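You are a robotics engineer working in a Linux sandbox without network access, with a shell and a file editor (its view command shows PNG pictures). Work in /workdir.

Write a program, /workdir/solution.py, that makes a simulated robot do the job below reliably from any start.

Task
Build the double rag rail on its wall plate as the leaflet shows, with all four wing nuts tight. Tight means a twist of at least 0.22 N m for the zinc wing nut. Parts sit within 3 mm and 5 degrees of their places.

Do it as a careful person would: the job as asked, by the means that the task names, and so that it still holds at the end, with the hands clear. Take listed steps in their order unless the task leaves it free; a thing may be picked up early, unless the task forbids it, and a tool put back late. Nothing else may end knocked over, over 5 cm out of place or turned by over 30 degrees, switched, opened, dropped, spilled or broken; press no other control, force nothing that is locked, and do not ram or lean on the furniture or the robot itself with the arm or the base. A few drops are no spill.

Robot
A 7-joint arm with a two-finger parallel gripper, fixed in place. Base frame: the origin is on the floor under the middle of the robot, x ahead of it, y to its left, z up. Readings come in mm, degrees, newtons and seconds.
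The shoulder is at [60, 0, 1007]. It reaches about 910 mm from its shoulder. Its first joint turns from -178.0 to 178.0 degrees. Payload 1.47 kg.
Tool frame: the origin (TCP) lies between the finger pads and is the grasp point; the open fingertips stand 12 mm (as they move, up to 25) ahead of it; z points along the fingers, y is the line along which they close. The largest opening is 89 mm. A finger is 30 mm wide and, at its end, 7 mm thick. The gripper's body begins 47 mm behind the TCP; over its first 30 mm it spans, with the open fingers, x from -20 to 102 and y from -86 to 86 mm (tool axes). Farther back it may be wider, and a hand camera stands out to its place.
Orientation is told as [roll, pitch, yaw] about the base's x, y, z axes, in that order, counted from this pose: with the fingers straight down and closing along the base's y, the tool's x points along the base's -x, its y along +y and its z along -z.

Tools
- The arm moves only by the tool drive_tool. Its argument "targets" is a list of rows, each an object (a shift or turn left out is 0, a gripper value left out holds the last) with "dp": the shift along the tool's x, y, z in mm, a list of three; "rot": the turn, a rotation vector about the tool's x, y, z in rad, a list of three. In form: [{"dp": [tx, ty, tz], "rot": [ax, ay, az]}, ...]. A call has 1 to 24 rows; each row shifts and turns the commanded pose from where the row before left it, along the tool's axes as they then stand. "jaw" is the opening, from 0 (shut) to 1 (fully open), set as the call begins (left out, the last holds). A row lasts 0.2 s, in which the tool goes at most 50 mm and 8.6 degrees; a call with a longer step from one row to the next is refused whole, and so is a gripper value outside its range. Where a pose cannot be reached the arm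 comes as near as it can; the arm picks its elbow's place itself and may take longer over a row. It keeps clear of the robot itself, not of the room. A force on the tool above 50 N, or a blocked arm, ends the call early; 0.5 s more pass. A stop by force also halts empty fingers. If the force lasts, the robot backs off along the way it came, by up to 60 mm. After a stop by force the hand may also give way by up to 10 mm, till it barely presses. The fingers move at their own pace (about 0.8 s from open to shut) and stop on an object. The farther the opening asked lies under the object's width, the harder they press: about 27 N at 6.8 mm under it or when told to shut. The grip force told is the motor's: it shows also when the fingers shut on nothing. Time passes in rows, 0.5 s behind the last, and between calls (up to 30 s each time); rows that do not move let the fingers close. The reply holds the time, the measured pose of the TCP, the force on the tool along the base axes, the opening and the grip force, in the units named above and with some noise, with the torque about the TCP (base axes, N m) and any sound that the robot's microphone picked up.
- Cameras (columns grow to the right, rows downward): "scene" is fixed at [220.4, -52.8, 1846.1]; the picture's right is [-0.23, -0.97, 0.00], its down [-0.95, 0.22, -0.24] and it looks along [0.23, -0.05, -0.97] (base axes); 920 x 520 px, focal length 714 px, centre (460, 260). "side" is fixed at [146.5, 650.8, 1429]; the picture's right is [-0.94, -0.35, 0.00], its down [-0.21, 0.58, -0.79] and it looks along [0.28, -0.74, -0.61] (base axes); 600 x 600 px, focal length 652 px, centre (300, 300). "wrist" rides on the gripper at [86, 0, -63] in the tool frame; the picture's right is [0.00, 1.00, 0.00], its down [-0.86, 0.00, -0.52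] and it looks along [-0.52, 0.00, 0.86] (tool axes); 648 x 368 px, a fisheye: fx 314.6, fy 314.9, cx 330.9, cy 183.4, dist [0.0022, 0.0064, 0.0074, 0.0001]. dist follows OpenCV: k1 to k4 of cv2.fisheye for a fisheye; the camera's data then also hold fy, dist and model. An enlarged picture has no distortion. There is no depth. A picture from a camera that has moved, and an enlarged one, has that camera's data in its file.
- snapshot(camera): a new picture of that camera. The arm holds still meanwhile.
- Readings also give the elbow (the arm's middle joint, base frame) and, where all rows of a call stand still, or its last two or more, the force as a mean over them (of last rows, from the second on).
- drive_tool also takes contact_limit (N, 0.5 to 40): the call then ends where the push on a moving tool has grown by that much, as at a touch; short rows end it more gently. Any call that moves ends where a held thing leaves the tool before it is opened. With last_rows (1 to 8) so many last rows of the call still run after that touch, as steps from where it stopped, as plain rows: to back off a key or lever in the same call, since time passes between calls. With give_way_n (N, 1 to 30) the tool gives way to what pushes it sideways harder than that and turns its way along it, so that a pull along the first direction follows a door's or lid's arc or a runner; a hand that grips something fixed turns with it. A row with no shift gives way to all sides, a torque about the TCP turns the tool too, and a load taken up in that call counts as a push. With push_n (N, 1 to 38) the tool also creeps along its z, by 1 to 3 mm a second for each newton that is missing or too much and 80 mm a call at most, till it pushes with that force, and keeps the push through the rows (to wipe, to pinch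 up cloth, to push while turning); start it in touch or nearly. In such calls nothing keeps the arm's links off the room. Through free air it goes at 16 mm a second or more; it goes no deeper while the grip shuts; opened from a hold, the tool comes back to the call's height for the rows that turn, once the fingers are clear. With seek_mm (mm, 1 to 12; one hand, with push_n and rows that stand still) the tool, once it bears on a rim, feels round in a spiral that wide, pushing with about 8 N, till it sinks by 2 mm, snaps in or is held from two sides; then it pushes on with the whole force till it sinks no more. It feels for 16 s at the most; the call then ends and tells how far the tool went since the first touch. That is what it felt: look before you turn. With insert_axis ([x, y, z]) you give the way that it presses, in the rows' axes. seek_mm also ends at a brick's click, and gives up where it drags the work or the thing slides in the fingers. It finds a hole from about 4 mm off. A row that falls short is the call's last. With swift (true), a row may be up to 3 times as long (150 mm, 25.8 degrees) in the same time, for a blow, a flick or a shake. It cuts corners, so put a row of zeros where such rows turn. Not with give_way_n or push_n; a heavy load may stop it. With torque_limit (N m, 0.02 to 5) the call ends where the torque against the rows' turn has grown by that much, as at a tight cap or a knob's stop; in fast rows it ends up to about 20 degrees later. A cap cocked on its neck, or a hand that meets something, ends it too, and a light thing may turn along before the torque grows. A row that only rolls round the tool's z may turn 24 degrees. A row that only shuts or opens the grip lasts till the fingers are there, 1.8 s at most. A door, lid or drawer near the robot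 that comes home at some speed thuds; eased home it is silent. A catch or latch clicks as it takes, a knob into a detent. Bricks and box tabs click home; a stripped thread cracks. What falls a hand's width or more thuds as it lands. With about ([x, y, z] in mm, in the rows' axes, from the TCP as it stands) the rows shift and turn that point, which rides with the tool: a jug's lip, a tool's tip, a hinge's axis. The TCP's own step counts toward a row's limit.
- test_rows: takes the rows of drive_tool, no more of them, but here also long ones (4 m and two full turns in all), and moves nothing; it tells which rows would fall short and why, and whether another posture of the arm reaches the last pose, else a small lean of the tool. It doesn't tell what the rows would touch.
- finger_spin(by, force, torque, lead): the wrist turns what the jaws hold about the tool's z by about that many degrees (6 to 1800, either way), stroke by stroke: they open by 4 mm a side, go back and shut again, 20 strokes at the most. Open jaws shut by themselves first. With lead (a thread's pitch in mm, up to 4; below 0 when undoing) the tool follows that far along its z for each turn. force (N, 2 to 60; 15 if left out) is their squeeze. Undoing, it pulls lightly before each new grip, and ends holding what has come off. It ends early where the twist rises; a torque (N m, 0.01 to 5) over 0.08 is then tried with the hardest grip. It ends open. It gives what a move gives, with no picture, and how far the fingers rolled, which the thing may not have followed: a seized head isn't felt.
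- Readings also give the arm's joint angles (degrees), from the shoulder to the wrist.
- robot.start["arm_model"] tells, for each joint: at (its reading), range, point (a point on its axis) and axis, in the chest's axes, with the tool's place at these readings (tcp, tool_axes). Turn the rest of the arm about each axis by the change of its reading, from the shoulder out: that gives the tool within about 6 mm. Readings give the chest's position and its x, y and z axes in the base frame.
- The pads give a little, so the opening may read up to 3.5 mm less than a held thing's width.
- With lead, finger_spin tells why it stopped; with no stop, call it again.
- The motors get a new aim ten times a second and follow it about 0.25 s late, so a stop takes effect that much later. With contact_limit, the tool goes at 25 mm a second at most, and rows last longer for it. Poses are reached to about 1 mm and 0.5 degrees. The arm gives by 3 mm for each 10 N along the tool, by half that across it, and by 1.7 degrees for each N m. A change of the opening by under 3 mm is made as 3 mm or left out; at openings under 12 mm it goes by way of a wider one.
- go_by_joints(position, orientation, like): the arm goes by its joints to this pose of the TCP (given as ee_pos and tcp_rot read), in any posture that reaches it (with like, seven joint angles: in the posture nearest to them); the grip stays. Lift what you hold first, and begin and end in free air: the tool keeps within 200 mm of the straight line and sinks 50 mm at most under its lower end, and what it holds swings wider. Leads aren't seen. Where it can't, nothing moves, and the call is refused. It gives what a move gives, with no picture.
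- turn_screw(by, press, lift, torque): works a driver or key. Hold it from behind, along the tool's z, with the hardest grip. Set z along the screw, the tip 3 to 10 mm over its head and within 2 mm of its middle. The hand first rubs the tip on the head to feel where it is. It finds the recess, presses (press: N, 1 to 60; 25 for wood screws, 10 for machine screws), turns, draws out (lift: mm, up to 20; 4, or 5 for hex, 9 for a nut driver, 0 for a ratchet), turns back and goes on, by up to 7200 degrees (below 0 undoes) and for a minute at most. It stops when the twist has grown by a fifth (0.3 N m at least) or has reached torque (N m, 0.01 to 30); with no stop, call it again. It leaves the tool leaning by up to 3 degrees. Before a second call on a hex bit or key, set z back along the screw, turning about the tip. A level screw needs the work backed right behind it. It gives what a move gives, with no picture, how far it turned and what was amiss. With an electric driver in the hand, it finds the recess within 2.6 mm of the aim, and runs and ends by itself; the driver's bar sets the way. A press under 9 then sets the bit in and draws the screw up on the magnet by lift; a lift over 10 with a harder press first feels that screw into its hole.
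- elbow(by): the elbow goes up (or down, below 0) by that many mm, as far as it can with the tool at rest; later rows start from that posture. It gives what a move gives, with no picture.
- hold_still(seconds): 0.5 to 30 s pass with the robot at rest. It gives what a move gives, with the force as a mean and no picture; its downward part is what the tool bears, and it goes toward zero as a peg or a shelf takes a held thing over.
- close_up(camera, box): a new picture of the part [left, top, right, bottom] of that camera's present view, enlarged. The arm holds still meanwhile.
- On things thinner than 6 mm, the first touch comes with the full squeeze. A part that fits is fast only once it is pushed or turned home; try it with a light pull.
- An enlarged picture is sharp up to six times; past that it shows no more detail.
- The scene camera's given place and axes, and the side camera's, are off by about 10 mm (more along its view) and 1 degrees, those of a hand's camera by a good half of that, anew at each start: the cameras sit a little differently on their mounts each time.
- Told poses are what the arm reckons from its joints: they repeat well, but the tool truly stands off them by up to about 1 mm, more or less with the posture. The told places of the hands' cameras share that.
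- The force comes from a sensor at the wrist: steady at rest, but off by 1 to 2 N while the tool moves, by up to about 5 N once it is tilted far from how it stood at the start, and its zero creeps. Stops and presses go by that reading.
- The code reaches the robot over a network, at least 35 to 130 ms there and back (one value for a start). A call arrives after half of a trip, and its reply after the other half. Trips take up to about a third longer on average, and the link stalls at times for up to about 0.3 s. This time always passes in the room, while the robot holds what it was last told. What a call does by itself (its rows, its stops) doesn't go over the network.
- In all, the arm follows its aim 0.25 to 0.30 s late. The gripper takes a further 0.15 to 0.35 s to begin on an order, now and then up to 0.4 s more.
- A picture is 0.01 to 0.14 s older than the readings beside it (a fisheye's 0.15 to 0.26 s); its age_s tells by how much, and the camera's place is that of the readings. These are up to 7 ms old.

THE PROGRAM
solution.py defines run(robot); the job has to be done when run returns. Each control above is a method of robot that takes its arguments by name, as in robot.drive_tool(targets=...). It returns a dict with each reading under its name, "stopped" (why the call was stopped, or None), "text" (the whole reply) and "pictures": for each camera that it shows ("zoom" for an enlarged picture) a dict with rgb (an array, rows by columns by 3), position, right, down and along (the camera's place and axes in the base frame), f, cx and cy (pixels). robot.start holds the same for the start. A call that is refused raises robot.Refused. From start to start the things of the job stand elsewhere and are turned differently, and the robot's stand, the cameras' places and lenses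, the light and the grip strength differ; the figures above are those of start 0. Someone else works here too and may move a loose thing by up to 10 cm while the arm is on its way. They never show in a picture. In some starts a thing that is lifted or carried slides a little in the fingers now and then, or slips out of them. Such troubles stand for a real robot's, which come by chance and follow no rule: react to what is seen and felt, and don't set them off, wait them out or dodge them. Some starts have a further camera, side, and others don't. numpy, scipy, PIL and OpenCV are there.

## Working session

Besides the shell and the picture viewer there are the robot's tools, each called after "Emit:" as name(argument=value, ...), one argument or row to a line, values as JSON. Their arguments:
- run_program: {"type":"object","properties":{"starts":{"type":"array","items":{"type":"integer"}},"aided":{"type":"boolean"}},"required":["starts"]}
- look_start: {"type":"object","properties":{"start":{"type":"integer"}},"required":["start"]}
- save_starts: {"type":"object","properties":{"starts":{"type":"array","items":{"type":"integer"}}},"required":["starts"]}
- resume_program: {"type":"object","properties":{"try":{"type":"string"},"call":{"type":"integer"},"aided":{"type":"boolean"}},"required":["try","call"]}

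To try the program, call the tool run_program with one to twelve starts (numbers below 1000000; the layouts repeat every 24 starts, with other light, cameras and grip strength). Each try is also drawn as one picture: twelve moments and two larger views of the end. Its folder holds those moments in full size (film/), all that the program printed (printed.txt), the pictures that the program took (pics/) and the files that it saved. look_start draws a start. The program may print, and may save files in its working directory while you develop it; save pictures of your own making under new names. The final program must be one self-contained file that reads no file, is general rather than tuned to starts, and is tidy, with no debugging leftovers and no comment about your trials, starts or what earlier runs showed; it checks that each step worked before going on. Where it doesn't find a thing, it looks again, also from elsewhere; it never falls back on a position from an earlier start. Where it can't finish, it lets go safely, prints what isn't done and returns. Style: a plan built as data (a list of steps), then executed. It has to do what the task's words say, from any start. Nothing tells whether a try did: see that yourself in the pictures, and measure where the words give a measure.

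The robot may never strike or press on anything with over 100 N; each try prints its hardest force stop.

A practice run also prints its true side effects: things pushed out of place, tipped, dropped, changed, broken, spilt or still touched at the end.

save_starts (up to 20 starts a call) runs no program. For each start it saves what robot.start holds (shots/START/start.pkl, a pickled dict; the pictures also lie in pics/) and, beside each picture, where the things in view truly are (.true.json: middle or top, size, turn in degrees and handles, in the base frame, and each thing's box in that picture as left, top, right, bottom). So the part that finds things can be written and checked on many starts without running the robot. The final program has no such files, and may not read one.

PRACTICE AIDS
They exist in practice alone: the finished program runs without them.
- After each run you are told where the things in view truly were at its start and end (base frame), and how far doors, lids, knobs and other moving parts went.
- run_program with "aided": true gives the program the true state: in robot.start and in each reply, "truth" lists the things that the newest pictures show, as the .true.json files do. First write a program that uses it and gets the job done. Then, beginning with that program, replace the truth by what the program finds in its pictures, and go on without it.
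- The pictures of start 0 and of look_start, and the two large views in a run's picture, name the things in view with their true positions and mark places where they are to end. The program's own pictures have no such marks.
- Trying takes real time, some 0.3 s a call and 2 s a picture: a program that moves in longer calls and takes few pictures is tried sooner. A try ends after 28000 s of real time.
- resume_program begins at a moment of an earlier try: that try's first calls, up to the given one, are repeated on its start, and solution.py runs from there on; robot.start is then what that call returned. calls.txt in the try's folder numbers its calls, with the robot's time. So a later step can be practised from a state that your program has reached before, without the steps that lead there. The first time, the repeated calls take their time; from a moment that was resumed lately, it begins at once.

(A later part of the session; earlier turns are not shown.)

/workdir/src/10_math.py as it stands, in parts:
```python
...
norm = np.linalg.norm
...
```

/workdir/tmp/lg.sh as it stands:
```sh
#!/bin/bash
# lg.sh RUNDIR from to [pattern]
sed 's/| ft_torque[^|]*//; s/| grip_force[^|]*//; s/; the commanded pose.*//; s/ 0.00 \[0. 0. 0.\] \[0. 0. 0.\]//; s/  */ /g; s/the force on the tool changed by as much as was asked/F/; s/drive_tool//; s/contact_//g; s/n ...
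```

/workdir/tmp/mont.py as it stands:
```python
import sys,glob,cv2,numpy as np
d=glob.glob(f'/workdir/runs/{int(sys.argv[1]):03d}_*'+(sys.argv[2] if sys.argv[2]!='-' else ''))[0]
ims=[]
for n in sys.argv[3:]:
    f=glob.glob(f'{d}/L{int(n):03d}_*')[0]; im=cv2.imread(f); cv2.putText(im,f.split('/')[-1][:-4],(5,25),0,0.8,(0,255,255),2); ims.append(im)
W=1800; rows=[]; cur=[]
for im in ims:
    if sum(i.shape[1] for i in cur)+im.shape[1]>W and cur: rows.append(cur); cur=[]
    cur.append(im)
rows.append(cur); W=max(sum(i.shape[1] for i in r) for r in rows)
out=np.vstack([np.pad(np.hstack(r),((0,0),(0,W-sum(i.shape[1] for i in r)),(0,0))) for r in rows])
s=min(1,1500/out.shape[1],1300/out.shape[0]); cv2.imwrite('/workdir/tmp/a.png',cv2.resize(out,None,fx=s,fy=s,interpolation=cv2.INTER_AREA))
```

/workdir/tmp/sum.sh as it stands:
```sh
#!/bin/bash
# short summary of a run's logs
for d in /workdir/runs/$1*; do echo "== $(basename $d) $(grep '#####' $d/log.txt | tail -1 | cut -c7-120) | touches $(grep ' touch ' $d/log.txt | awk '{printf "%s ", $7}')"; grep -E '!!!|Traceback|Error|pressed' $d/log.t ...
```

Emit:
run_program(
  starts=[8,12,16,19,20,22,23,15],
)

```text
start 8: the program ran to its end; ended at 2525 s after 1593 calls; force stops 0; side effects: none; picture: runs/033_start8/film.png
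truly, at the start (base frame, mm): wall plate middle [510.0, -70.0, 791.0], turned -90.0 degrees; spacer block middle [539.0, 158.0, 759.0], turned 90.0 degrees; lower saddle middle [515.0, 202.0, 756.0], turned -90.0 degrees; upper clamp middle [613.0, 251.0, 747.0], turned -5.0 degrees; steel strap middle [378.0, 265.0, 760.0], turned -90.0 degrees; rail bar middle [398.0, -70.0, 760.0], turned -90.0 degrees; spacer block middle [515.0, -462.0, 756.0], turned -111.0 degrees; lower saddle middle [317.0, -334.0, 756.0], turned 87.0 degrees; upper clamp middle [337.0, -262.0, 756.0], turned 89.0 degrees; steel strap middle [378.0, -405.0, 760.0], turned -90.0 degrees; rail bar middle [340.0, -70.0, 760.0], turned -90.0 degrees; zinc wing nut middle [392.0, 324.0, 748.0], turned -168.0 degrees; zinc wing nut middle [285.0, 133.0, 748.0], turned 111.0 degrees; zinc wing nut middle [607.0, -12.0, 748.0], turned 111.0 degrees; zinc wing nut middle [524.0, -364.0, 757.0], turned -155.0 degrees; rail board middle [450.0, -70.0, 749.0], turned -90.0 degrees
truly, at the end (base frame, mm): wall plate middle [508.0, -70.0, 791.0], turned -90.0 degrees; spacer block middle [509.0, 40.0, 780.0], turned 90.0 degrees; lower saddle middle [508.0, -180.0, 797.0], turned -90.0 degrees; upper clamp middle [508.0, -179.0, 812.0], turned -90.0 degrees; steel strap middle [509.0, -179.0, 822.0], turned -90.0 degrees; rail bar middle [528.0, -70.0, 805.0], turned -90.0 degrees; spacer block middle [509.0, -180.0, 780.0], turned -90.0 degrees; lower saddle middle [507.0, 40.0, 797.0], turned 90.0 degrees; upper clamp middle [507.0, 40.0, 812.0], turned 90.0 degrees; steel strap middle [508.0, 40.0, 822.0], turned -90.0 degrees; rail bar middle [488.0, -69.0, 805.0], turned -90.0 degrees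; zinc wing nut middle [551.0, 40.0, 834.0], turned 19.0 degrees; zinc wing nut middle [465.0, -180.0, 834.0], turned -10.0 degrees; zinc wing nut middle [638.0, 38.0, 749.0], turned -171.0 degrees; zinc wing nut middle [465.0, 40.0, 834.0], turned -166.0 degrees; rag rail leaflet middle [745.0, -66.0, 873.0], turned -90.0 degrees
Could not move aside the wing nuts that the rail would shut in: the fingers missed the wing nut.
Could not move aside the wing nuts that the rail would shut in: the wing nut slipped out of the fingers.
Could not put on the left spacer block: the spacer block slipped out of the fingers.
Could not screw on the near left wing nut: the wing nut is not where it was.
Could not screw on the far right wing nut: there is no way to take the wing nut.
Could not screw on the far right wing nut: there is no way to take the wing nut.
Could not screw on the far right wing nut: there is no way to take the wing nut.
Could not screw on the far right wing nut: there is no way to take the wing nut.
Could not screw on the far right wing nut: there is no way to take the wing nut.
Could not screw on the far right wing nut: there is no way to take the wing nut.
Could not screw on the far right wing nut: there is no way to take the wing nut.
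Could not screw on the far right wing nut: there is no way to take the wing nut.
Not done: screw on the far right wing nut; check that the near left wing nut is still tight; check that the far left wing nut is still tight; check that the near right wing nut is still tight; check that the far right wing nut is still tight.

start 12: the program ran to its end; ended at 4834 s after 3089 calls; force stops 0; side effects: none; picture: runs/033_start12/film.png
truly, at the start (base frame, mm): wall plate middle [545.0, 230.0, 791.0], turned -45.0 degrees; spacer block middle [401.0, 383.0, 759.0], turned -45.0 degrees; lower saddle middle [280.0, 296.0, 756.0], turned 39.0 degrees; upper clamp middle [360.0, 509.0, 756.0], turned -26.0 degrees; steel strap middle [215.0, 375.0, 760.0], turned -45.0 degrees; rail bar middle [466.0, 151.0, 760.0], turned -45.0 degrees; spacer block middle [824.0, -7.0, 759.0], turned 47.0 degrees; lower saddle middle [721.0, 118.0, 756.0], turned -25.0 degrees; upper clamp middle [740.0, 41.0, 756.0], turned -45.0 degrees; steel strap middle [687.0, -101.0, 760.0], turned -45.0 degrees; rail bar middle [424.0, 110.0, 760.0], turned -45.0 degrees; zinc wing nut middle [206.0, 446.0, 748.0], turned 60.0 degrees; zinc wing nut middle [270.0, 508.0, 748.0], turned -169.0 degrees; zinc wing nut middle [663.0, -11.0, 757.0], turned -75.0 degrees; zinc wing nut middle [581.0, -115.0, 748.0], turned 6.0 degrees; rail board middle [503.0, 188.0, 749.0], turned -45.0 degrees
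truly, at the end (base frame, mm): wall plate middle [543.0, 230.0, 791.0], turned -45.0 degrees; spacer block middle [467.0, 308.0, 780.0], turned -45.0 degrees; lower saddle middle [621.0, 151.0, 797.0], turned -45.0 degrees; upper clamp middle [621.0, 150.0, 812.0], turned -45.0 degrees; steel strap middle [467.0, 308.0, 822.0], turned -44.0 degrees; rail bar middle [558.0, 243.0, 805.0], turned -45.0 degrees; spacer block middle [622.0, 151.0, 780.0], turned 135.0 degrees; lower saddle middle [466.0, 308.0, 797.0], turned -45.0 degrees; upper clamp middle [466.0, 307.0, 812.0], turned -45.0 degrees; steel strap middle [622.0, 152.0, 822.0], turned -45.0 degrees; rail bar middle [529.0, 216.0, 805.0], turned -45.0 degrees; zinc wing nut middle [591.0, 121.0, 834.0], turned 42.0 degrees; zinc wing nut middle [287.0, 446.0, 759.0], turned -117.0 degrees; zinc wing nut middle [435.0, 277.0, 834.0], turned 54.0 degrees; zinc wing nut middle [496.0, 338.0, 834.0], turned 61.0 degrees; rail board middle [503.0, 188.0, 749.0], turned -45.0 degrees
Could not screw on the near left wing nut: the fingers missed the wing nut.
Could not screw on the far right wing nut: the wing nut does not come to lie well in the hand.
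Could not screw on the far right wing nut: the wing nut does not come to lie well in the hand.
Could not screw on the far right wing nut: the wing nut does not come to lie well in the hand.
Could not screw on the far right wing nut: the wing nut does not come to lie well in the hand.
Could not screw on the far right wing nut: the wing nut does not come to lie well in the hand.
Could not screw on the far right wing nut: the wing nut does not come to lie well in the hand.
Could not screw on the far right wing nut: the wing nut does not come to lie well in the hand.
Could not screw on the far right wing nut: the wing nut does not come to lie well in the hand.
Not done: screw on the far right wing nut; check that the near left wing nut is still tight; check that the far left wing nut is still tight; check that the near right wing nut is still tight; check that the far right wing nut is still tight.

start 16: the program ran to its end; ended at 1681 s after 1161 calls; force stops 0; side effects: none; picture: runs/033_start16/film.png
truly, at the start (base frame, mm): wall plate middle [411.0, 363.0, 791.0], turned -46.0 degrees; spacer block middle [268.0, 517.0, 759.0], turned -46.0 degrees; lower saddle middle [283.0, 605.0, 756.0], turned -48.0 degrees; upper clamp middle [195.0, 681.0, 756.0], turned 104.0 degrees; steel strap middle [83.0, 511.0, 760.0], turned -46.0 degrees; rail bar middle [321.0, 293.0, 760.0], turned -47.0 degrees; spacer block middle [666.0, 159.0, 759.0], turned -49.0 degrees; lower saddle middle [562.0, 216.0, 756.0], turned -46.0 degrees; upper clamp middle [605.0, 172.0, 756.0], turned -46.0 degrees; steel strap middle [551.0, 31.0, 760.0], turned -46.0 degrees; rail bar middle [290.0, 244.0, 760.0], turned -46.0 degrees; zinc wing nut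 middle [-11.0, 487.0, 748.0], turned -37.0 degrees; zinc wing nut middle [100.0, 472.0, 757.0], turned -148.0 degrees; zinc wing nut middle [472.0, 114.0, 757.0], turned 29.0 degrees; zinc wing nut middle [459.0, 51.0, 757.0], turned -70.0 degrees; rail board middle [369.0, 321.0, 749.0], turned -46.0 degrees
truly, at the end (base frame, mm): wall plate middle [409.0, 361.0, 791.0], turned -46.0 degrees; spacer block middle [485.0, 283.0, 780.0], turned -46.0 degrees; lower saddle middle [486.0, 282.0, 797.0], turned -46.0 degrees; upper clamp middle [333.0, 441.0, 812.0], turned 135.0 degrees; steel strap middle [485.0, 283.0, 822.0], turned -46.0 degrees; rail bar middle [423.0, 376.0, 805.0], turned -46.0 degrees; spacer block middle [333.0, 442.0, 780.0], turned -46.0 degrees; lower saddle middle [333.0, 440.0, 797.0], turned -46.0 degrees; upper clamp middle [485.0, 283.0, 812.0], turned -46.0 degrees; steel strap middle [333.0, 441.0, 822.0], turned -45.0 degrees; rail bar middle [395.0, 348.0, 805.0], turned -46.0 degrees; zinc wing nut middle [516.0, 312.0, 834.0], turned 39.0 degrees; zinc wing nut middle [454.0, 252.0, 834.0], turned 41.0 degrees; zinc wing nut middle [302.0, 411.0, 834.0], turned -96.0 degrees; zinc wing nut middle [364.0, 470.0, 834.0], turned -115.0 degrees; rail board middle [369.0, 321.0, 749.0], turned -46.0 degrees
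The rag rail is built, and all four wing nuts are tight.

start 19: the program ran to its end; ended at 2433 s after 1603 calls; force stops 0; side effects: none; picture: runs/033_start19/film.png
truly, at the start (base frame, mm): wall plate middle [516.0, 276.0, 791.0], turned -45.0 degrees; spacer block middle [384.0, 524.0, 759.0], turned 106.0 degrees; lower saddle middle [279.0, 582.0, 755.0], turned 49.0 degrees; upper clamp middle [262.0, 375.0, 756.0], turned 81.0 degrees; steel strap middle [186.0, 419.0, 760.0], turned -45.0 degrees; rail bar middle [437.0, 197.0, 760.0], turned -45.0 degrees; spacer block middle [846.0, 49.0, 757.0], turned 37.0 degrees; lower saddle middle [701.0, 161.0, 756.0], turned 142.0 degrees; upper clamp middle [712.0, 87.0, 756.0], turned -45.0 degrees; steel strap middle [660.0, -54.0, 760.0], turned -45.0 degrees; rail bar middle [396.0, 156.0, 760.0], turned -45.0 degrees; zinc wing nut middle [374.0, 112.0, 748.0], turned -104.0 degrees; zinc wing nut middle [185.0, 334.0, 757.0], turned -19.0 degrees; zinc wing nut middle [644.0, 16.0, 757.0], turned -35.0 degrees; zinc wing nut middle [733.0, 52.0, 757.0], turned 24.0 degrees; rail board middle [474.0, 233.0, 749.0], turned -45.0 degrees
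truly, at the end (base frame, mm): wall plate middle [515.0, 275.0, 791.0], turned -46.0 degrees; spacer block middle [591.0, 196.0, 780.0], turned 134.0 degrees; lower saddle middle [592.0, 195.0, 797.0], turned -46.0 degrees; upper clamp middle [438.0, 353.0, 812.0], turned 135.0 degrees; steel strap middle [592.0, 196.0, 822.0], turned -45.0 degrees; rail bar middle [529.0, 288.0, 805.0], turned -46.0 degrees; spacer block middle [439.0, 354.0, 780.0], turned 134.0 degrees; lower saddle middle [438.0, 353.0, 797.0], turned 134.0 degrees; upper clamp middle [591.0, 196.0, 812.0], turned -45.0 degrees; steel strap middle [438.0, 354.0, 822.0], turned -45.0 degrees; rail bar middle [500.0, 261.0, 805.0], turned -46.0 degrees; zinc wing nut middle [622.0, 226.0, 834.0], turned 26.0 degrees; zinc wing nut middle [469.0, 384.0, 834.0], turned 50.0 degrees; zinc wing nut middle [407.0, 324.0, 834.0], turned -135.0 degrees; zinc wing nut middle [561.0, 166.0, 834.0], turned -149.0 degrees; rail board middle [474.0, 234.0, 749.0], turned -45.0 degrees
Could not put on the left lower saddle: the lower saddle slipped out of the fingers.
Could not put on the right lower saddle: the lower saddle slipped out of the fingers.
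Could not screw on the near left wing nut: the wing nut is not where it was.
Could not screw on the near left wing nut: the wing nut slipped out of the fingers.
Could not screw on the near right wing nut: the arm did not get through: stopped in row 7: the held thing left the tool; the commanded pose is now the measured one.
The rag rail is built, and all four wing nuts are tight.

start 20: the program ran to its end; ended at 1814 s after 1270 calls; force stops 0; side effects: none; picture: runs/033_start20/film.png
truly, at the start (base frame, mm): wall plate middle [507.0, -80.0, 791.0], turned -92.0 degrees; spacer block middle [494.0, 138.0, 759.0], turned 115.0 degrees; lower saddle middle [295.0, 233.0, 747.0], turned 179.0 degrees; upper clamp middle [517.0, 325.0, 747.0], turned -95.0 degrees; steel strap middle [386.0, 259.0, 760.0], turned -92.0 degrees; rail bar middle [395.0, -77.0, 760.0], turned -92.0 degrees; spacer block middle [501.0, -414.0, 759.0], turned -92.0 degrees; lower saddle middle [505.0, -290.0, 756.0], turned -92.0 degrees; upper clamp middle [551.0, -363.0, 756.0], turned -80.0 degrees; steel strap middle [364.0, -411.0, 760.0], turned -92.0 degrees; rail bar middle [337.0, -75.0, 760.0], turned -92.0 degrees; zinc wing nut middle [597.0, 162.0, 757.0], turned 121.0 degrees; zinc wing nut middle [368.0, 167.0, 757.0], turned 82.0 degrees; zinc wing nut middle [271.0, -372.0, 748.0], turned 30.0 degrees; zinc wing nut middle [341.0, -277.0, 757.0], turned -148.0 degrees; rail board middle [447.0, -78.0, 749.0], turned -92.0 degrees
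truly, at the end (base frame, mm): wall plate middle [506.0, -79.0, 791.0], turned -92.0 degrees; spacer block middle [502.0, -190.0, 780.0], turned 88.0 degrees; lower saddle middle [501.0, -189.0, 797.0], turned 88.0 degrees; upper clamp middle [501.0, -190.0, 812.0], turned -93.0 degrees; steel strap middle [501.0, -190.0, 822.0], turned -92.0 degrees; rail bar middle [526.0, -80.0, 805.0], turned -92.0 degrees; spacer block middle [511.0, 30.0, 780.0], turned -92.0 degrees; lower saddle middle [511.0, 31.0, 797.0], turned -92.0 degrees; upper clamp middle [511.0, 30.0, 812.0], turned -92.0 degrees; steel strap middle [511.0, 30.0, 822.0], turned -92.0 degrees; rail bar middle [486.0, -78.0, 805.0], turned -93.0 degrees; zinc wing nut middle [467.0, 32.0, 834.0], turned -166.0 degrees; zinc wing nut middle [553.0, 29.0, 834.0], turned 9.0 degrees; zinc wing nut middle [544.0, -191.0, 834.0], turned -12.0 degrees; zinc wing nut middle [458.0, -187.0, 834.0], turned 163.0 degrees; rail board middle [447.0, -78.0, 749.0], turned -92.0 degrees
Could not screw on the far left wing nut: the arm did not get through: stopped in row 6: the held thing left the tool; the commanded pose is now the measured one.
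The rag rail is built, and all four wing nuts are tight.

start 22: the program ran to its end; ended at 1906 s after 1303 calls; force stops 0; side effects: none; picture: runs/033_start22/film.png
truly, at the start (base frame, mm): wall plate middle [510.0, -170.0, 791.0], turned -90.0 degrees; spacer block middle [546.0, 33.0, 759.0], turned -77.0 degrees; lower saddle middle [387.0, 73.0, 756.0], turned 165.0 degrees; upper clamp middle [563.0, 191.0, 756.0], turned 41.0 degrees; steel strap middle [378.0, 165.0, 760.0], turned -90.0 degrees; rail bar middle [398.0, -170.0, 760.0], turned -90.0 degrees; spacer block middle [429.0, -454.0, 759.0], turned 92.0 degrees; lower saddle middle [479.0, -362.0, 756.0], turned -89.0 degrees; upper clamp middle [571.0, -442.0, 756.0], turned 89.0 degrees; steel strap middle [378.0, -505.0, 760.0], turned -90.0 degrees; rail bar middle [340.0, -170.0, 760.0], turned -90.0 degrees; zinc wing nut middle [317.0, 15.0, 757.0], turned -81.0 degrees; zinc wing nut middle [314.0, 80.0, 756.0], turned 67.0 degrees; zinc wing nut middle [475.0, -557.0, 748.0], turned -58.0 degrees; zinc wing nut middle [613.0, -489.0, 748.0], turned -97.0 degrees; rail board middle [450.0, -170.0, 749.0], turned -90.0 degrees
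truly, at the end (base frame, mm): wall plate middle [508.0, -169.0, 791.0], turned -90.0 degrees; spacer block middle [508.0, -280.0, 780.0], turned -90.0 degrees; lower saddle middle [509.0, -60.0, 797.0], turned 90.0 degrees; upper clamp middle [509.0, -280.0, 812.0], turned 90.0 degrees; steel strap middle [509.0, -59.0, 822.0], turned -90.0 degrees; rail bar middle [489.0, -169.0, 805.0], turned -90.0 degrees; spacer block middle [509.0, -60.0, 780.0], turned 90.0 degrees; lower saddle middle [509.0, -280.0, 797.0], turned -90.0 degrees; upper clamp middle [509.0, -59.0, 812.0], turned 90.0 degrees; steel strap middle [508.0, -280.0, 822.0], turned -90.0 degrees; rail bar middle [529.0, -169.0, 805.0], turned -90.0 degrees; zinc wing nut middle [466.0, -59.0, 834.0], turned 178.0 degrees; zinc wing nut middle [552.0, -60.0, 834.0], turned -173.0 degrees; zinc wing nut middle [465.0, -279.0, 834.0], turned -25.0 degrees; zinc wing nut middle [551.0, -280.0, 834.0], turned -23.0 degrees; rail board middle [450.0, -170.0, 749.0], turned -90.0 degrees
The rag rail is built, and all four wing nuts are tight.

start 23: the program ran to its end; ended at 2523 s after 1647 calls; force stops 0; side effects: none; picture: runs/033_start23/film.png
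truly, at the start (base frame, mm): wall plate middle [472.0, 325.0, 791.0], turned -45.0 degrees; spacer block middle [328.0, 478.0, 759.0], turned -45.0 degrees; lower saddle middle [325.0, 580.0, 756.0], turned -36.0 degrees; upper clamp middle [240.0, 566.0, 756.0], turned -45.0 degrees; steel strap middle [142.0, 470.0, 760.0], turned -45.0 degrees; rail bar middle [393.0, 246.0, 760.0], turned -45.0 degrees; spacer block middle [711.0, 92.0, 759.0], turned -45.0 degrees; lower saddle middle [614.0, 167.0, 756.0], turned -64.0 degrees; upper clamp middle [668.0, 136.0, 756.0], turned -45.0 degrees; steel strap middle [615.0, -5.0, 760.0], turned -45.0 degrees; rail bar middle [360.0, 105.0, 751.0], turned -45.0 degrees; zinc wing nut middle [256.0, 478.0, 757.0], turned 105.0 degrees; zinc wing nut middle [261.0, 407.0, 757.0], turned 124.0 degrees; zinc wing nut middle [596.0, 71.0, 757.0], turned 27.0 degrees; zinc wing nut middle [447.0, 118.0, 757.0], turned 22.0 degrees; rail board middle [430.0, 283.0, 749.0], turned -45.0 degrees
truly, at the end (base frame, mm): wall plate middle [471.0, 324.0, 791.0], turned -46.0 degrees; spacer block middle [394.0, 404.0, 780.0], turned -45.0 degrees; lower saddle middle [548.0, 245.0, 797.0], turned -46.0 degrees; upper clamp middle [395.0, 402.0, 812.0], turned -45.0 degrees; steel strap middle [549.0, 246.0, 822.0], turned -45.0 degrees; rail bar middle [485.0, 338.0, 805.0], turned -46.0 degrees; spacer block middle [549.0, 245.0, 780.0], turned -46.0 degrees; lower saddle middle [395.0, 403.0, 797.0], turned -46.0 degrees; upper clamp middle [548.0, 245.0, 812.0], turned -45.0 degrees; steel strap middle [395.0, 402.0, 822.0], turned -46.0 degrees; rail bar middle [456.0, 310.0, 805.0], turned -46.0 degrees; zinc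 wing nut middle [363.0, 373.0, 834.0], turned -122.0 degrees; zinc wing nut middle [579.0, 276.0, 834.0], turned 54.0 degrees; zinc wing nut middle [425.0, 433.0, 834.0], turned 51.0 degrees; zinc wing nut middle [517.0, 215.0, 834.0], turned -148.0 degrees; rag rail leaflet middle [649.0, 496.0, 873.0], turned -47.0 degrees
Could not lay in the near rail bar: the rail bar is not where it was.
Could not screw on the near left wing nut: the wing nut is not where it was.
Could not screw on the far right wing nut: the arm did not get through: stopped in row 12: the held thing left the tool; the commanded pose is now the measured one.
Could not screw on the far right wing nut: the wing nut slipped out of the fingers.
The rag rail is built, and all four wing nuts are tight.

start 15: the program ran to its end; ended at 2301 s after 1499 calls; force stops 2, the hardest at 50 N; side effects: none; picture: runs/033_start15/film.png
truly, at the start (base frame, mm): wall plate middle [552.0, 240.0, 791.0], turned -45.0 degrees; spacer block middle [404.0, 373.0, 759.0], turned -56.0 degrees; lower saddle middle [400.0, 472.0, 756.0], turned -25.0 degrees; upper clamp middle [351.0, 554.0, 756.0], turned -52.0 degrees; steel strap middle [221.0, 384.0, 760.0], turned -45.0 degrees; rail bar middle [472.0, 161.0, 760.0], turned -45.0 degrees; spacer block middle [853.0, -16.0, 756.0], turned -22.0 degrees; lower saddle middle [636.0, -30.0, 756.0], turned -138.0 degrees; upper clamp middle [749.0, 22.0, 756.0], turned -180.0 degrees; steel strap middle [695.0, -90.0, 760.0], turned -45.0 degrees; rail bar middle [431.0, 120.0, 760.0], turned -45.0 degrees; zinc wing nut middle [258.0, 488.0, 748.0], turned 32.0 degrees; zinc wing nut middle [224.0, 308.0, 757.0], turned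 52.0 degrees; zinc wing nut middle [457.0, 29.0, 748.0], turned -28.0 degrees; zinc wing nut middle [588.0, -111.0, 748.0], turned -121.0 degrees; rail board middle [509.0, 198.0, 749.0], turned -45.0 degrees
truly, at the end (base frame, mm): wall plate middle [550.0, 238.0, 791.0], turned -46.0 degrees; spacer block middle [473.0, 317.0, 780.0], turned -46.0 degrees; lower saddle middle [627.0, 159.0, 797.0], turned -46.0 degrees; upper clamp middle [473.0, 316.0, 812.0], turned -45.0 degrees; steel strap middle [627.0, 158.0, 822.0], turned -46.0 degrees; rail bar middle [565.0, 251.0, 805.0], turned -46.0 degrees; spacer block middle [627.0, 159.0, 780.0], turned -46.0 degrees; lower saddle middle [473.0, 317.0, 797.0], turned -46.0 degrees; upper clamp middle [627.0, 159.0, 812.0], turned 135.0 degrees; steel strap middle [474.0, 317.0, 822.0], turned -45.0 degrees; rail bar middle [536.0, 224.0, 805.0], turned -46.0 degrees; zinc wing nut middle [596.0, 129.0, 834.0], turned 22.0 degrees; zinc wing nut middle [442.0, 287.0, 834.0], turned 48.0 degrees; zinc wing nut middle [504.0, 347.0, 834.0], turned 44.0 degrees; zinc wing nut middle [658.0, 189.0, 834.0], turned -155.0 degrees; rail board middle [510.0, 197.0, 749.0], turned -45.0 degrees
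Could not screw on the near right wing nut: the wing nut slipped out of the fingers.
Could not screw on the near right wing nut: the wing nut slipped out of the fingers.
Could not screw on the near right wing nut: the wing nut slipped out of the fingers.
The rag rail is built, and all four wing nuts are tight.
```

```bash
cd /workdir; tmp/sum.sh 033 | grep -v -E 'no way|lie well' | cut -c1-130; grep '!!!' runs/033_start12/log.txt | head -3 | cut -c1-60
```

```text
== 033_start12 17 screw on the far right wing nut False t 4826.8 cpu 644 | touches 8.16 8.03 7.56 
107 c519 t691 !!! screw on the near left wing nut: the fingers missed the wing nut
== 033_start15 21 check that the far right wing nut is still tight True t 2296.7 cpu 229 | touches 8.19 8.00 8.14 7.88 
220 c935 t1410 !!! screw on the near right wing nut: the wing nut slipped out of the fingers
226 c980 t1485 !!! screw on the near right wing nut: the wing nut slipped out of the fingers
234 c1029 t1561 !!! screw on the near right wing nut: the wing nut slipped out of the fingers
== 033_start16 21 check that the far right wing nut is still tight True t 1677.1 cpu 82 | touches 8.35 7.87 8.21 7.87 
== 033_start19 21 check that the far right wing nut is still tight True t 2428.4 cpu 233 | touches 8.17 7.45 7.80 8.03 
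 47 c266 t372 !!! put on the left lower saddle: the lower saddle slipped out of the fingers
 62 c338 t473 !!! put on the right lower saddle: the lower saddle slipped out of the fingers
130 c643 t878 !!! screw on the near left wing nut: the wing nut is not where it was
142 c740 t1026 !!! screw on the near left wing nut: the wing nut slipped out of the fingers
245 c1107 t1645 !!! screw on the near right wing nut: the arm did not get through: stopped in row 7: the held thing left the tool;
== 033_start20 21 check that the far right wing nut is still tight True t 1810.1 cpu 149 | touches 8.24 7.97 7.71 8.02 
165 c718 t989 !!! screw on the far left wing nut: the arm did not get through: stopped in row 6: the held thing left the tool; the
== 033_start22 21 check that the far right wing nut is still tight True t 1902.7 cpu 159 | touches 8.06 7.88 8.11 8.01 
== 033_start23 21 check that the far right wing nut is still tight True t 2518.7 cpu 341 | touches 8.29 7.86 8.11 8.14 
 61 c329 t444 !!! lay in the near rail bar: the rail bar is not where it was
118 c597 t801 !!! screw on the near left wing nut: the wing nut is not where it was
265 c1108 t1658 !!! screw on the far right wing nut: the arm did not get through: stopped in row 12: the held thing left the tool;
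314 c1336 t2072 !!! screw on the far right wing nut: the wing nut slipped out of the fingers
== 033_start8 17 screw on the far right wing nut False t 2499.9 cpu 612 | touches 8.51 7.62 7.95 
 18 c171 t250 !!! move aside the wing nuts that the rail would shut in: the fingers missed the wing nut
 24 c217 t338 !!! move aside the wing nuts that the rail would shut in: the wing nut slipped out of the fingers
 40 c272 t452 !!! put on the left spacer block: the spacer block slipped out of the fingers
139 c700 t1001 !!! screw on the near left wing nut: the wing nut is not where it was
107 c519 t691 !!! screw on the near left wing nut: the finge
305 c1295 t2020 !!! screw on the far right wing nut: the win
358 c1546 t2426 !!! screw on the far right wing nut: the win
```

```bash
cd /workdir; tmp/lg.sh 033_start12 255 282 ' (grasp|held|examine|berth|short|!!!) ' 140; echo; tmp/lg.sh 033_start12 103 107 . 190
```

```text
256 c1070 t1652 grasp open 49 width 37 bite 7.0 polar [559. 68. 767. 0. -0. 45.] 0.00 [-12.4 -0.8 19.1] [-74.6 60.3 -60.5]
259 c1082 t1675 held wing nut 0.69 [-14. -1.5 19.1] [-77.3 54.2 -54.5] moved [-1.8 -0.3 -0.5] [ 1.4 -0.9 8.2]
260 c1083 t1675 berth [503. 64. 782. -66. 2. -71.] 0.00 [287. 445.7 761.5] [21.5 13.2 62. ]
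 call 1091  {'limit': (7.578601459969614)} t: 1689.1 | ee_pos: [277.7, 454.1, 780.8] | tcp_rot: [37.9, 59.5, -165.0] | force: [0.3, -1.1, -0
261 c1092 t1690 short -3.09 [286.8 445.3 758.4] [21.5 13.1 61.9]
262 c1102 t1702 examine wing nut 0.42 [296.9 434.6 763.3] [-30.5 -56.4 -80.1]
263 c1103 t1702 grasp open 28 width 16 bite 7.0 polar [501. 62. 782. -0. -0. 43.] 0.00 [-9. -0.1 18.4] [-14.4 121.1 -10.8]
266 c1117 t1728 held wing nut 0.44 [-14.1 0.1 20.5] [-43.7 121.2 -22.3] moved [-4.6 0.3 1.7] [-21.1 5.4 15.8]
267 c1118 t1728 berth [ 503. 64. 782. -49. 19. -111.] 0.00 [287. 445.7 758.5] [-0. -0. 93.]
268 c1125 t1742 short 10.43 [287.7 445.8 769. ] [-0.1 -0.1 93.3]
269 c1135 t1754 examine wing nut 0.55 [286.2 447.9 758.3] [-65.5 167.6 0.1]
270 c1136 t1754 grasp open 49 width 37 bite 5.5 polar [502. 63. 774. 0. -0. 69.] 0.00 [-0. -0. 15.3] [ -0.1 -0.1 -90. ]
273 c1148 t1779 held wing nut 0.70 [ 0.3 -0.1 14.6] [ 0.3 -0.3 -90. ] moved [ 0.9 0.4 -0.9] [ 0.2 -0. 0.4]
274 c1149 t1779 berth [500. 63. 773. 0. -0. -90.] 0.00 [287. 445.7 758.4] [-153.2 -93.9 0.3]
275 c1156 t1793 short 1.01 [287. 445.4 759.4] [-153.1 -93.7 0.2]
276 c1166 t1803 examine wing nut 0.47 [287.1 445.7 758.3] [-94.2 153.4 -0.1]
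277 c1167 t1803 grasp open 49 width 37 bite 5.5 polar [500. 63. 774. 0. -0. -90.] 0.00 [-0. -0. 15.3] [ 0. 0.1 90. ]
280 c1179 t1832 held wing nut 0.66 [ 0.9 -0. 14.6] [-0.2 -0.1 90.1] moved [ 0.5 -1. -0.9] [0.6 0.1 0.1]
281 c1180 t1832 berth [500. 63. 773. 0. -0. 90.] 0.00 [287. 445.7 758.4] [153.4 94. 0.2]
282 c1188 t1849 short 1.01 [287.7 445.3 759.4] [153.2 94.3 0.1]

103 c506 t665 bar 0.31 [-0.1 -0.2 -0. ] [0. 0. 0.]
##### 13 centre the near rail bar True t 665.0 cpu 45
104 c507 t665 grasp open 49 width 37 bite 7.0 polar [ 599. -1. 776. 0. -0. -163.] 0.00 [-4.5 0. 18.7] [-67.8 69.2 -68.8]
105 c513 t679 hover wing nut 0.47 [664.2 -13. 757. ] [ 75.3 -57.6 -59.1] moved [ 0.5 -2.1 0. ] [ 1.2 2. -0.8]
106 c517 t687 shut width 15.2 force 28.0 [3.6, -2.9, 9.0] 0.00 [-1.2 4.7 26.3] [-71.7 69.3 -69. ]
107 c519 t691 !!! screw on the near left wing nut: the fingers missed the wing nut
```

```bash
cd /workdir; cat > tmp/gs.py <<'P'
import re,glob,sys,numpy as np
from scipy.spatial.transform import Rotation as R
def nums(s): return [float(x) for x in re.findall(r'-?\d+\.?\d*',s)]
for d in sorted(glob.glob(f'/workdir/runs/{sys.argv[1]}*')):
    L=[l for l in open(d+'/log.txt') if re.match(r' *\d+ c',l)]
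    out=[]
    for i,l in enumerate(L):
        if ' grasp ' not in l or 'wing nut' not in L[i+1]: continue
        n=nums(l.split(' grasp ')[1]); op,w,b=n[:3]; pol=n[3:9]; g=n[10:13]; M=R.from_rotvec(n[13:16],degrees=True).as_matrix()
        res='ok'; mv=[]
        for m in L[i+1:]:
            if '!!!' in m: res=m.split(': ',1)[1][:-30].replace('the wing nut ','').replace('the arm did not get through: stopped in row','')[:22]; break
            if ' short ' in m or ' pull ' in m: break
            if ' held ' in m: k=nums(m.split('moved')[1]); mv.append(round(float(np.linalg.norm(k[:3])),1))
            if ' hover ' in m: hv=nums(m.split('wing nut')[1]); hv=(hv[0],round(float(np.hypot(*hv[7:9])),1))
        hub=abs(M[1,1])>0.95 and M[2,2]<-0.9
        if hub and res=='ok' and len(sys.argv)<3: continue
        if d.endswith('start12') and int(l.split()[0])>275: continue
        out.append(f"  {l.split()[0]:>3} {'hub' if hub else 'tips' if w>33 else 'any'} w{w:.0f} b{b} x{g[0]:.0f} lean{np.hypot(*pol[3:5]):.0f} askew{np.degrees(np.arccos(np.abs(M[1]).max())):.0f} hv{hv} {mv} {res if res=='ok' else res.upper()}")
    print(d[-7:]); print('\n'.join(out))
P
python3 tmp/gs.py 033; python3 tmp/mont.py 33 start12 105 259 262 266
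```

```text
start12
  104 tips w37 b7.0 x-4 lean0 askew1 hv(0.47, 2.2) [] THE FINGERS MISSED THE
  110 tips w37 b5.5 x-9 lean0 askew0 hv(0.48, 1.3) [2.2] ok
  117 tips w37 b3.25 x-10 lean0 askew17 hv(0.63, 0.1) [0.6] ok
  161 any w18 b3.25 x-9 lean0 askew7 hv(0.55, 0.4) [6.0] ok
  168 tips w37 b4.0 x-12 lean0 askew17 hv(0.62, 0.4) [0.6] ok
  209 tips w37 b7.0 x-1 lean0 askew12 hv(0.63, 0.3) [0.4] ok
  216 tips w37 b4.0 x-12 lean0 askew17 hv(0.66, 0.5) [0.2] ok
  256 tips w37 b7.0 x-12 lean0 askew12 hv(0.58, 0.4) [1.9] ok
  263 any w16 b7.0 x-9 lean0 askew15 hv(0.43, 1.0) [4.9] ok
  270 tips w37 b5.5 x-0 lean0 askew0 hv(0.53, 0.9) [1.3] ok
start15
  112 tips w37 b7.0 x-4 lean0 askew1 hv(0.57, 0.4) [0.5] ok
  151 tips w37 b4.75 x8 lean0 askew12 hv(0.46, 0.1) [1.1] ok
  158 tips w37 b5.5 x-12 lean0 askew1 hv(0.47, 0.4) [1.2] ok
  165 tips w37 b3.25 x-10 lean0 askew18 hv(0.63, 0.3) [0.8] ok
  217 any w19 b4.75 x-9 lean0 askew1 hv(0.55, 0.4) [] SLIPPED OUT OF THE FIN
  223 any w19 b4.0 x-0 lean0 askew1 hv(0.62, 0.4) [] SLIPPED OUT OF THE FIN
  231 tips w37 b2.5 x-10 lean30 askew1 hv(0.49, 0.3) [] SLIPPED OUT OF THE FIN
  239 tips w37 b2.5 x9 lean21 askew16 hv(0.6, 0.3) [10.9] ok
  246 tips w37 b4.0 x-12 lean0 askew17 hv(0.59, 0.4) [1.2] ok
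  288 any w19 b7.0 x9 lean0 askew1 hv(0.62, 0.4) [4.1] ok
  295 tips w37 b3.25 x-12 lean0 askew17 hv(0.51, 0.6) [0.9] ok
start16
  104 tips w37 b7.0 x-4 lean0 askew0 hv(0.65, 0.2) [0.5] ok
  142 tips w37 b6.25 x-4 lean30 askew1 hv(0.74, 0.3) [0.5] ok
  185 tips w37 b7.0 x-4 lean0 askew1 hv(0.62, 0.4) [0.5] ok
  227 tips w37 b7.0 x-12 lean0 askew1 hv(0.65, 0.3) [0.4] ok
start19
  128 tips w37 b6.25 x-4 lean30 askew1 hv(0.03, 0.2) [] IS NOT WHERE IT W
  139 tips w37 b7.0 x-4 lean0 askew1 hv(0.61, 0.1) [] SLIPPED OUT OF THE FIN
  145 tips w37 b7.0 x-10 lean0 askew2 hv(0.67, 0.8) [0.8] ok
  187 tips w37 b5.5 x12 lean0 askew1 hv(0.52, 0.7) [0.7] ok
  194 tips w37 b3.25 x-12 lean0 askew18 hv(0.52, 0.9) [1.2] ok
  240 tips w37 b5.5 x-9 lean0 askew0 hv(0.52, 0.3) [0.7]  7: THE HELD THING LEF
  248 tips w37 b5.5 x-12 lean0 askew1 hv(0.47, 0.0) [1.1] ok
  255 tips w37 b3.25 x-10 lean0 askew18 hv(0.56, 0.4) [1.1] ok
  293 any w24 b2.5 x-0 lean12 askew15 hv(0.51, 0.3) [5.8] ok
  300 tips w37 b4.0 x-12 lean0 askew17 hv(0.49, 0.4) [0.9] ok
start20
  104 tips w37 b7.0 x4 lean0 askew12 hv(0.5, 0.2) [0.7] ok
  111 tips w37 b4.0 x-10 lean0 askew17 hv(0.6, 0.3) [0.6] ok
  154 tips w37 b7.0 x-4 lean0 askew0 hv(0.57, 0.5) [0.6] ok
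  161 hub w16 b7.0 x0 lean0 askew0 hv(0.53, 0.2) [0.3]  6: THE HELD THING LEF
  203 tips w37 b6.25 x-4 lean30 askew1 hv(0.65, 0.1) [0.8] ok
  245 any w19 b7.0 x-9 lean0 askew1 hv(0.62, 0.3) [4.2] ok
  252 tips w37 b3.25 x-10 lean0 askew18 hv(0.63, 0.3) [0.8] ok
start22
  105 tips w37 b7.0 x4 lean0 askew1 hv(0.56, 0.0) [0.3] ok
  112 tips w37 b4.0 x-12 lean0 askew17 hv(0.54, 0.3) [1.1] ok
  151 tips w37 b5.5 x-9 lean0 askew0 hv(0.43, 0.5) [0.6] ok
  158 tips w37 b4.0 x-10 lean0 askew17 hv(0.63, 0.7) [1.2] ok
  199 any w19 b7.0 x-9 lean12 askew17 hv(0.64, 1.0) [3.5] ok
  206 tips w37 b4.0 x-10 lean0 askew17 hv(0.63, 0.8) [0.8] ok
  247 tips w37 b4.0 x4 lean19 askew1 hv(0.57, 1.1) [2.0] ok
  254 tips w37 b4.0 x-12 lean0 askew17 hv(0.59, 0.5) [1.3] ok
start23
  110 tips w37 b4.0 x-12 lean0 askew17 hv(0.58, 0.2) [0.6] ok
  125 tips w37 b4.0 x-10 lean0 askew18 hv(0.61, 0.4) [0.5] ok
  166 tips w37 b4.0 x-10 lean0 askew17 hv(0.63, 0.5) [0.4] ok
  211 tips w37 b7.0 x-10 lean0 askew5 hv(0.62, 0.6) [0.6] ok
  253 tips w37 b3.25 x4 lean20 askew0 hv(0.6, 0.1) [0.4] ok
  260 tips w37 b4.0 x-12 lean0 askew17 hv(0.64, 0.7) [1.0]  12: THE HELD THING LE
  268 tips w37 b5.5 x-12 lean0 askew1 hv(0.52, 0.4) [1.1] ok
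  275 tips w37 b2.5 x-4 lean8 askew8 hv(0.65, 0.4) [0.3] ok
  282 tips w37 b2.5 x4 lean8 askew8 hv(0.61, 0.2) [0.2] ok
  289 tips w37 b2.5 x12 lean13 askew16 hv(0.67, 0.1) [14.2] ok
  297 tips w37 b5.5 x9 lean0 askew0 hv(0.56, 0.4) [0.4] ok
  304 tips w37 b2.5 x4 lean9 askew8 hv(0.62, 0.2) [0.7] ok
  311 tips w37 b4.0 x-12 lean0 askew17 hv(0.62, 0.2) [] SLIPPED OUT OF THE FIN
  317 tips w37 b5.5 x12 lean0 askew1 hv(0.59, 0.1) [0.7] ok
  324 tips w37 b4.0 x-10 lean0 askew15 hv(0.63, 0.4) [0.5] ok
_start8
   15 tips w36 b4.0 x9 lean0 askew20 hv(0.52, 0.2) [] THE FINGERS MISSED THE
   21 any w20 b3.25 x-9 lean24 askew23 hv(0.5, 0.3) [] SLIPPED OUT OF THE FIN
  137 tips w37 b7.0 x-4 lean0 askew1 hv(0.15, 1.3) [] IS NOT WHERE IT W
  148 tips w37 b4.0 x-12 lean0 askew17 hv(0.65, 0.4) [0.4] ok
  192 tips w37 b7.0 x-4 lean0 askew2 hv(0.58, 0.4) [0.5] ok
  234 tips w37 b4.0 x1 lean20 askew12 hv(0.59, 0.5) [0.9] ok
  241 tips w37 b4.0 x-12 lean0 askew17 hv(0.6, 0.1) [1.8] ok
```

View /workdir/tmp/a.png

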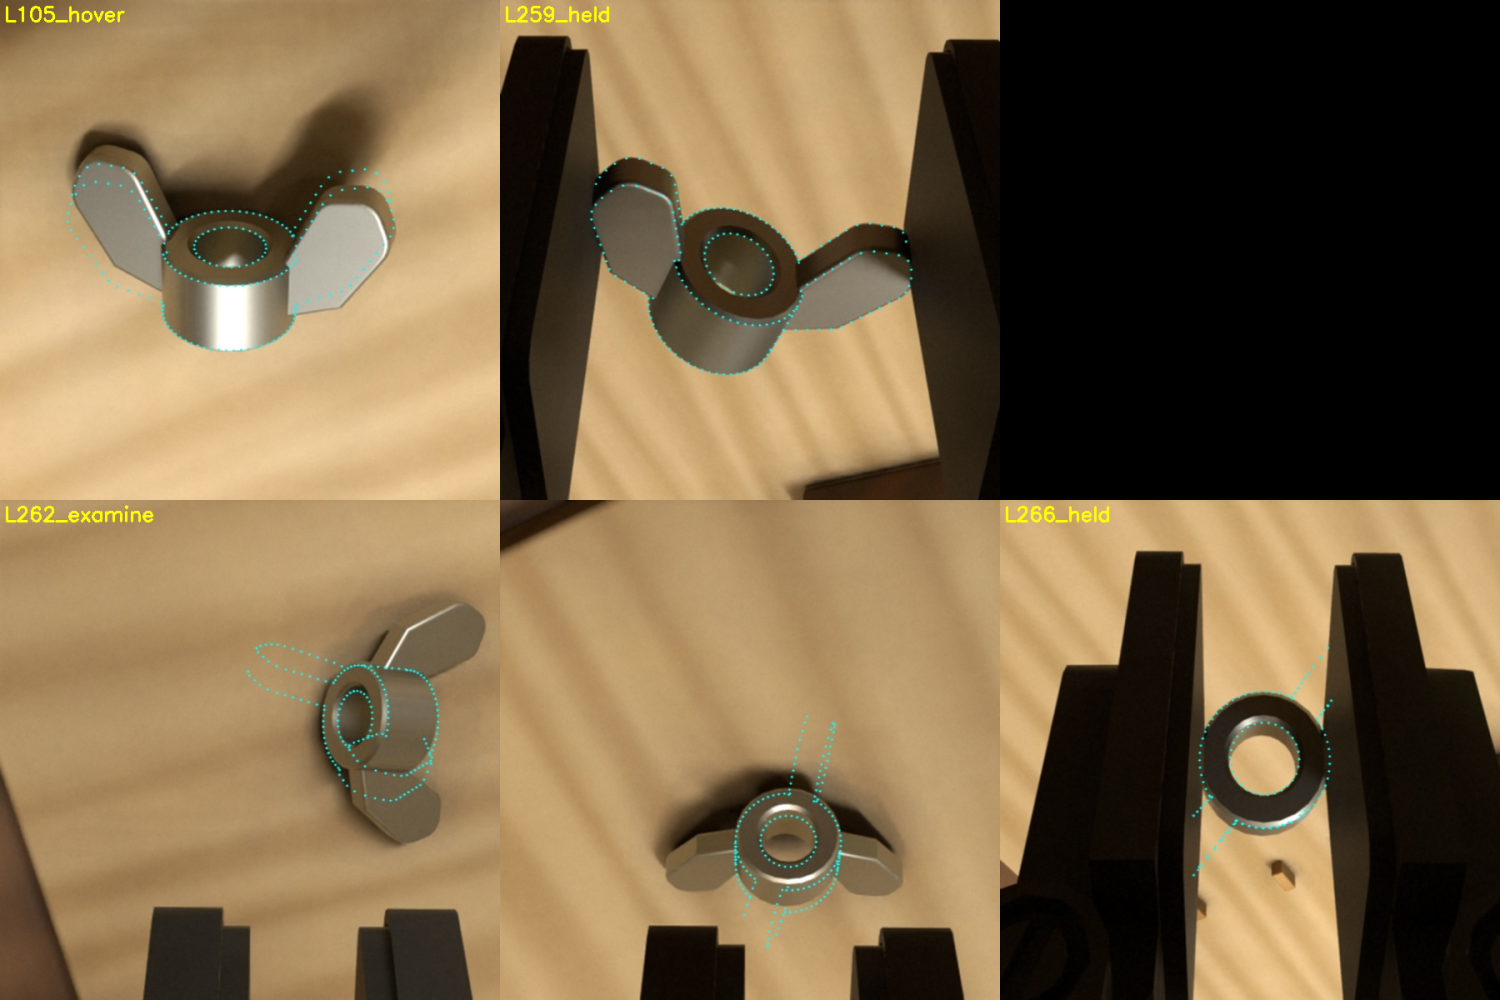

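```bash
cd /workdir; n=$(grep -n 'passed its limit' runs/033_start15/log.txt | head -1 | cut -d: -f1); sed -n "$((n-5)),$((n+5))p" runs/033_start15/log.txt | sed 's/| ft_torque[^|]*//; s/  */ /g' | cut -c1-330; echo; tmp/lg.sh 033_start8 14 31 '.' 150
```

```text
221 c959 t1438 plate 0.75 [551. 239.3 749.3] [ 0.1 -0.1 -44.8] moved [ 0.3 -0.2 0. ] [ 0. -0. 0.]
222 c967 t1449 examine wing nut 0.62 [261.4 496.6 747.9] [ -58.9 99. -110.6]
223 c968 t1449 grasp open 27 width 19 bite 4.0 polar [536. 68. 775. -0. 0. -23.] 0.00 [-0. 0.1 27.4] [-16.6 118. 118.9]
224 c972 t1471 hover wing nut 0.62 [261.8 496.6 748. ] [ -59. 98.5 -111.3] moved [ 0.4 -0. 0. ] [-0.6 -0. -0.1]
225 c976 t1479 shut width 13.6 force 23.0 [-6.6, 4.7, 2.6] 0.00 [ 0.7 7.3 27.1] [-17.5 118.9 117.7]
 call 977 drive_tool {'contact_limit': np.float64(7.053081093537209)} t: 1480.6 | ee_pos: [259.1, 501.0, 782.2] | tcp_rot: [-0.6, 0.2, -134.8] | contact_force: [-1.1, -0.6, 4.0] | gripper_width: 0.0 | grip_force: 16.6 | stops so far: 1, the hardest at 50 N | stopped in row 4: the force on the tool passed its limit at 50 N (the r
226 c980 t1485 !!! screw on the near right wing nut: the wing nut slipped out of the fingers 0.00 [0. 0. 0.] [0. 0. 0.]
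227 c994 t1497 twisted [97.7, -12.6, -88.7, 107.6, 8.9, 48.0, -43.7] 0.00 [ 626. 93.7 1084.4] [-150.1 -62.8 -42.2]
228 c996 t1501 untwisted [20.4, 1.2, -11.2, 90.7, 0.3, 87.8, -36.0] 0.00 [ 534.5 78. 1118.8] [166.2 69. 0.6]
229 c1004 t1512 plate 0.74 [551.4 239.2 749.3] [ 0.1 -0.1 -44.8] moved [ 0.4 -0.2 -0.1] [ 0. -0. -0.]
230 c1012 t1523 examine wing nut 0.54 [258.8 489.6 748.4] [114.3 46.1 27. ]

 14 c159 t197 examine wing nut 0.53 [607.8 -11.9 748. ] [-86.7 42.6 -66. ]
##### 0 find the wall plate and the parts True t 196.9 cpu 33
 15 c160 t197 grasp open 44 width 36 bite 4.0 polar [ 557. -1. 765. 0. -0. -170.] 0.00 [ 9.4 -0.8 17.1] [ 76.9 -71.3 -89.5]
 16 c165 t237 hover wing nut 0.52 [607.7 -11.7 748.1] [-87.7 42.8 -65.4] moved [-0.1 0.2 0. ] [-0.3 0.9 0.2]
 call 168  {'limit': (3.5)} t: 244.2 | ee_pos: [616.9, -9.7, 764.0] | tcp_rot: [0.1, -0.1, 9.0] | force: [0.0, 0.2, 0.5] | gripper_width: 44.4 | stopp
 17 c169 t247 shut width 15.1 force 25.7 [-1.0, 0.1, 4.2] 0.00 [ 9.7 -0.5 17.5] [ 76. -70.8 -90.4]
 18 c171 t250 !!! move aside the wing nuts that the rail would shut in: the fingers missed the wing nut
 19 c196 t278 plate 0.73 [510.7 -69.7 749.3] [ 0.1 -0. -89.9] moved [0.3 0.3 0.1] [ 0. -0. 0.]
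 20 c204 t287 examine wing nut 0.47 [631.6 2.1 748.4] [ -7. -117. 113.7]
 21 c205 t287 grasp open 25 width 20 bite 3.25 polar [561. -0. 772. 23. -6. 165.] 0.00 [-9. -1.8 25.2] [113.2 8.6 -5.2]
 22 c210 t325 hover wing nut 0.50 [631.7 1.7 748.5] [ -7.7 -115.8 114.1] moved [ 0.1 -0.3 0. ] [-0.9 0.1 -0.6]
 23 c214 t333 shut width 14.8 force 28.0 [-0.8, 0.2, 2.3] 0.00 [-9.1 -1.8 23.9] [113.8 8.9 -4.5]
 call 216  {} t: 337.1 | ee_pos: [620.9, -3.3, 882.5] | tcp_rot: [23.7, 0.1, -15.1] | force: [0.0, 0.1, 0.2] | gripper_width: 0.0 | stopped in row 4: 
 24 c217 t338 !!! move aside the wing nuts that the rail would shut in: the wing nut slipped out of the fingers
 25 c224 t349 twisted [-108.9, 25.6, 153.1, 124.7, -38.1, 59.9, 58.3] 0.00 [ 459.4 230.6 1108.2] [-173.4 -0.2 -48.2]
 26 c226 t354 untwisted [-146.3, -1.7, 176.4, 89.8, -0.2, 88.9, 30.1] 0.00 [ 475.7 240. 1120. ] [179.5 0. -0.2]
 27 c227 t354 twisted [-146.3, -1.7, 176.4, 89.8, -0.2, 88.9, 30.1] 0.00 [ 475.7 240. 1120. ] [179.5 0. -0.2]
 28 c229 t359 untwisted [-145.2, -1.0, 175.1, 90.8, 0.1, 87.9, 29.9] 0.00 [ 475.7 239.3 1119.5] [-179.8 -0. -0.5]
 29 c233 t363 twisted [-160.3, 40.2, 165.3, 138.9, -15.9, 50.3, 12.4] 0.00 [ 460.1 2. 1108.4] [-173.4 -0.3 -47.6]
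 30 c235 t369 untwisted [-176.3, -1.6, 176.4, 89.9, 0.1, 88.8, 0.3] 0.00 [ 539.8 1.7 1119.5] [-180. 0.3 0.5]
 31 c236 t369 twisted [-176.3, -1.6, 176.4, 89.9, 0.1, 88.8, 0.3] 0.00 [ 539.8 1.7 1119.5] [-180. 0.3 0.5]
```

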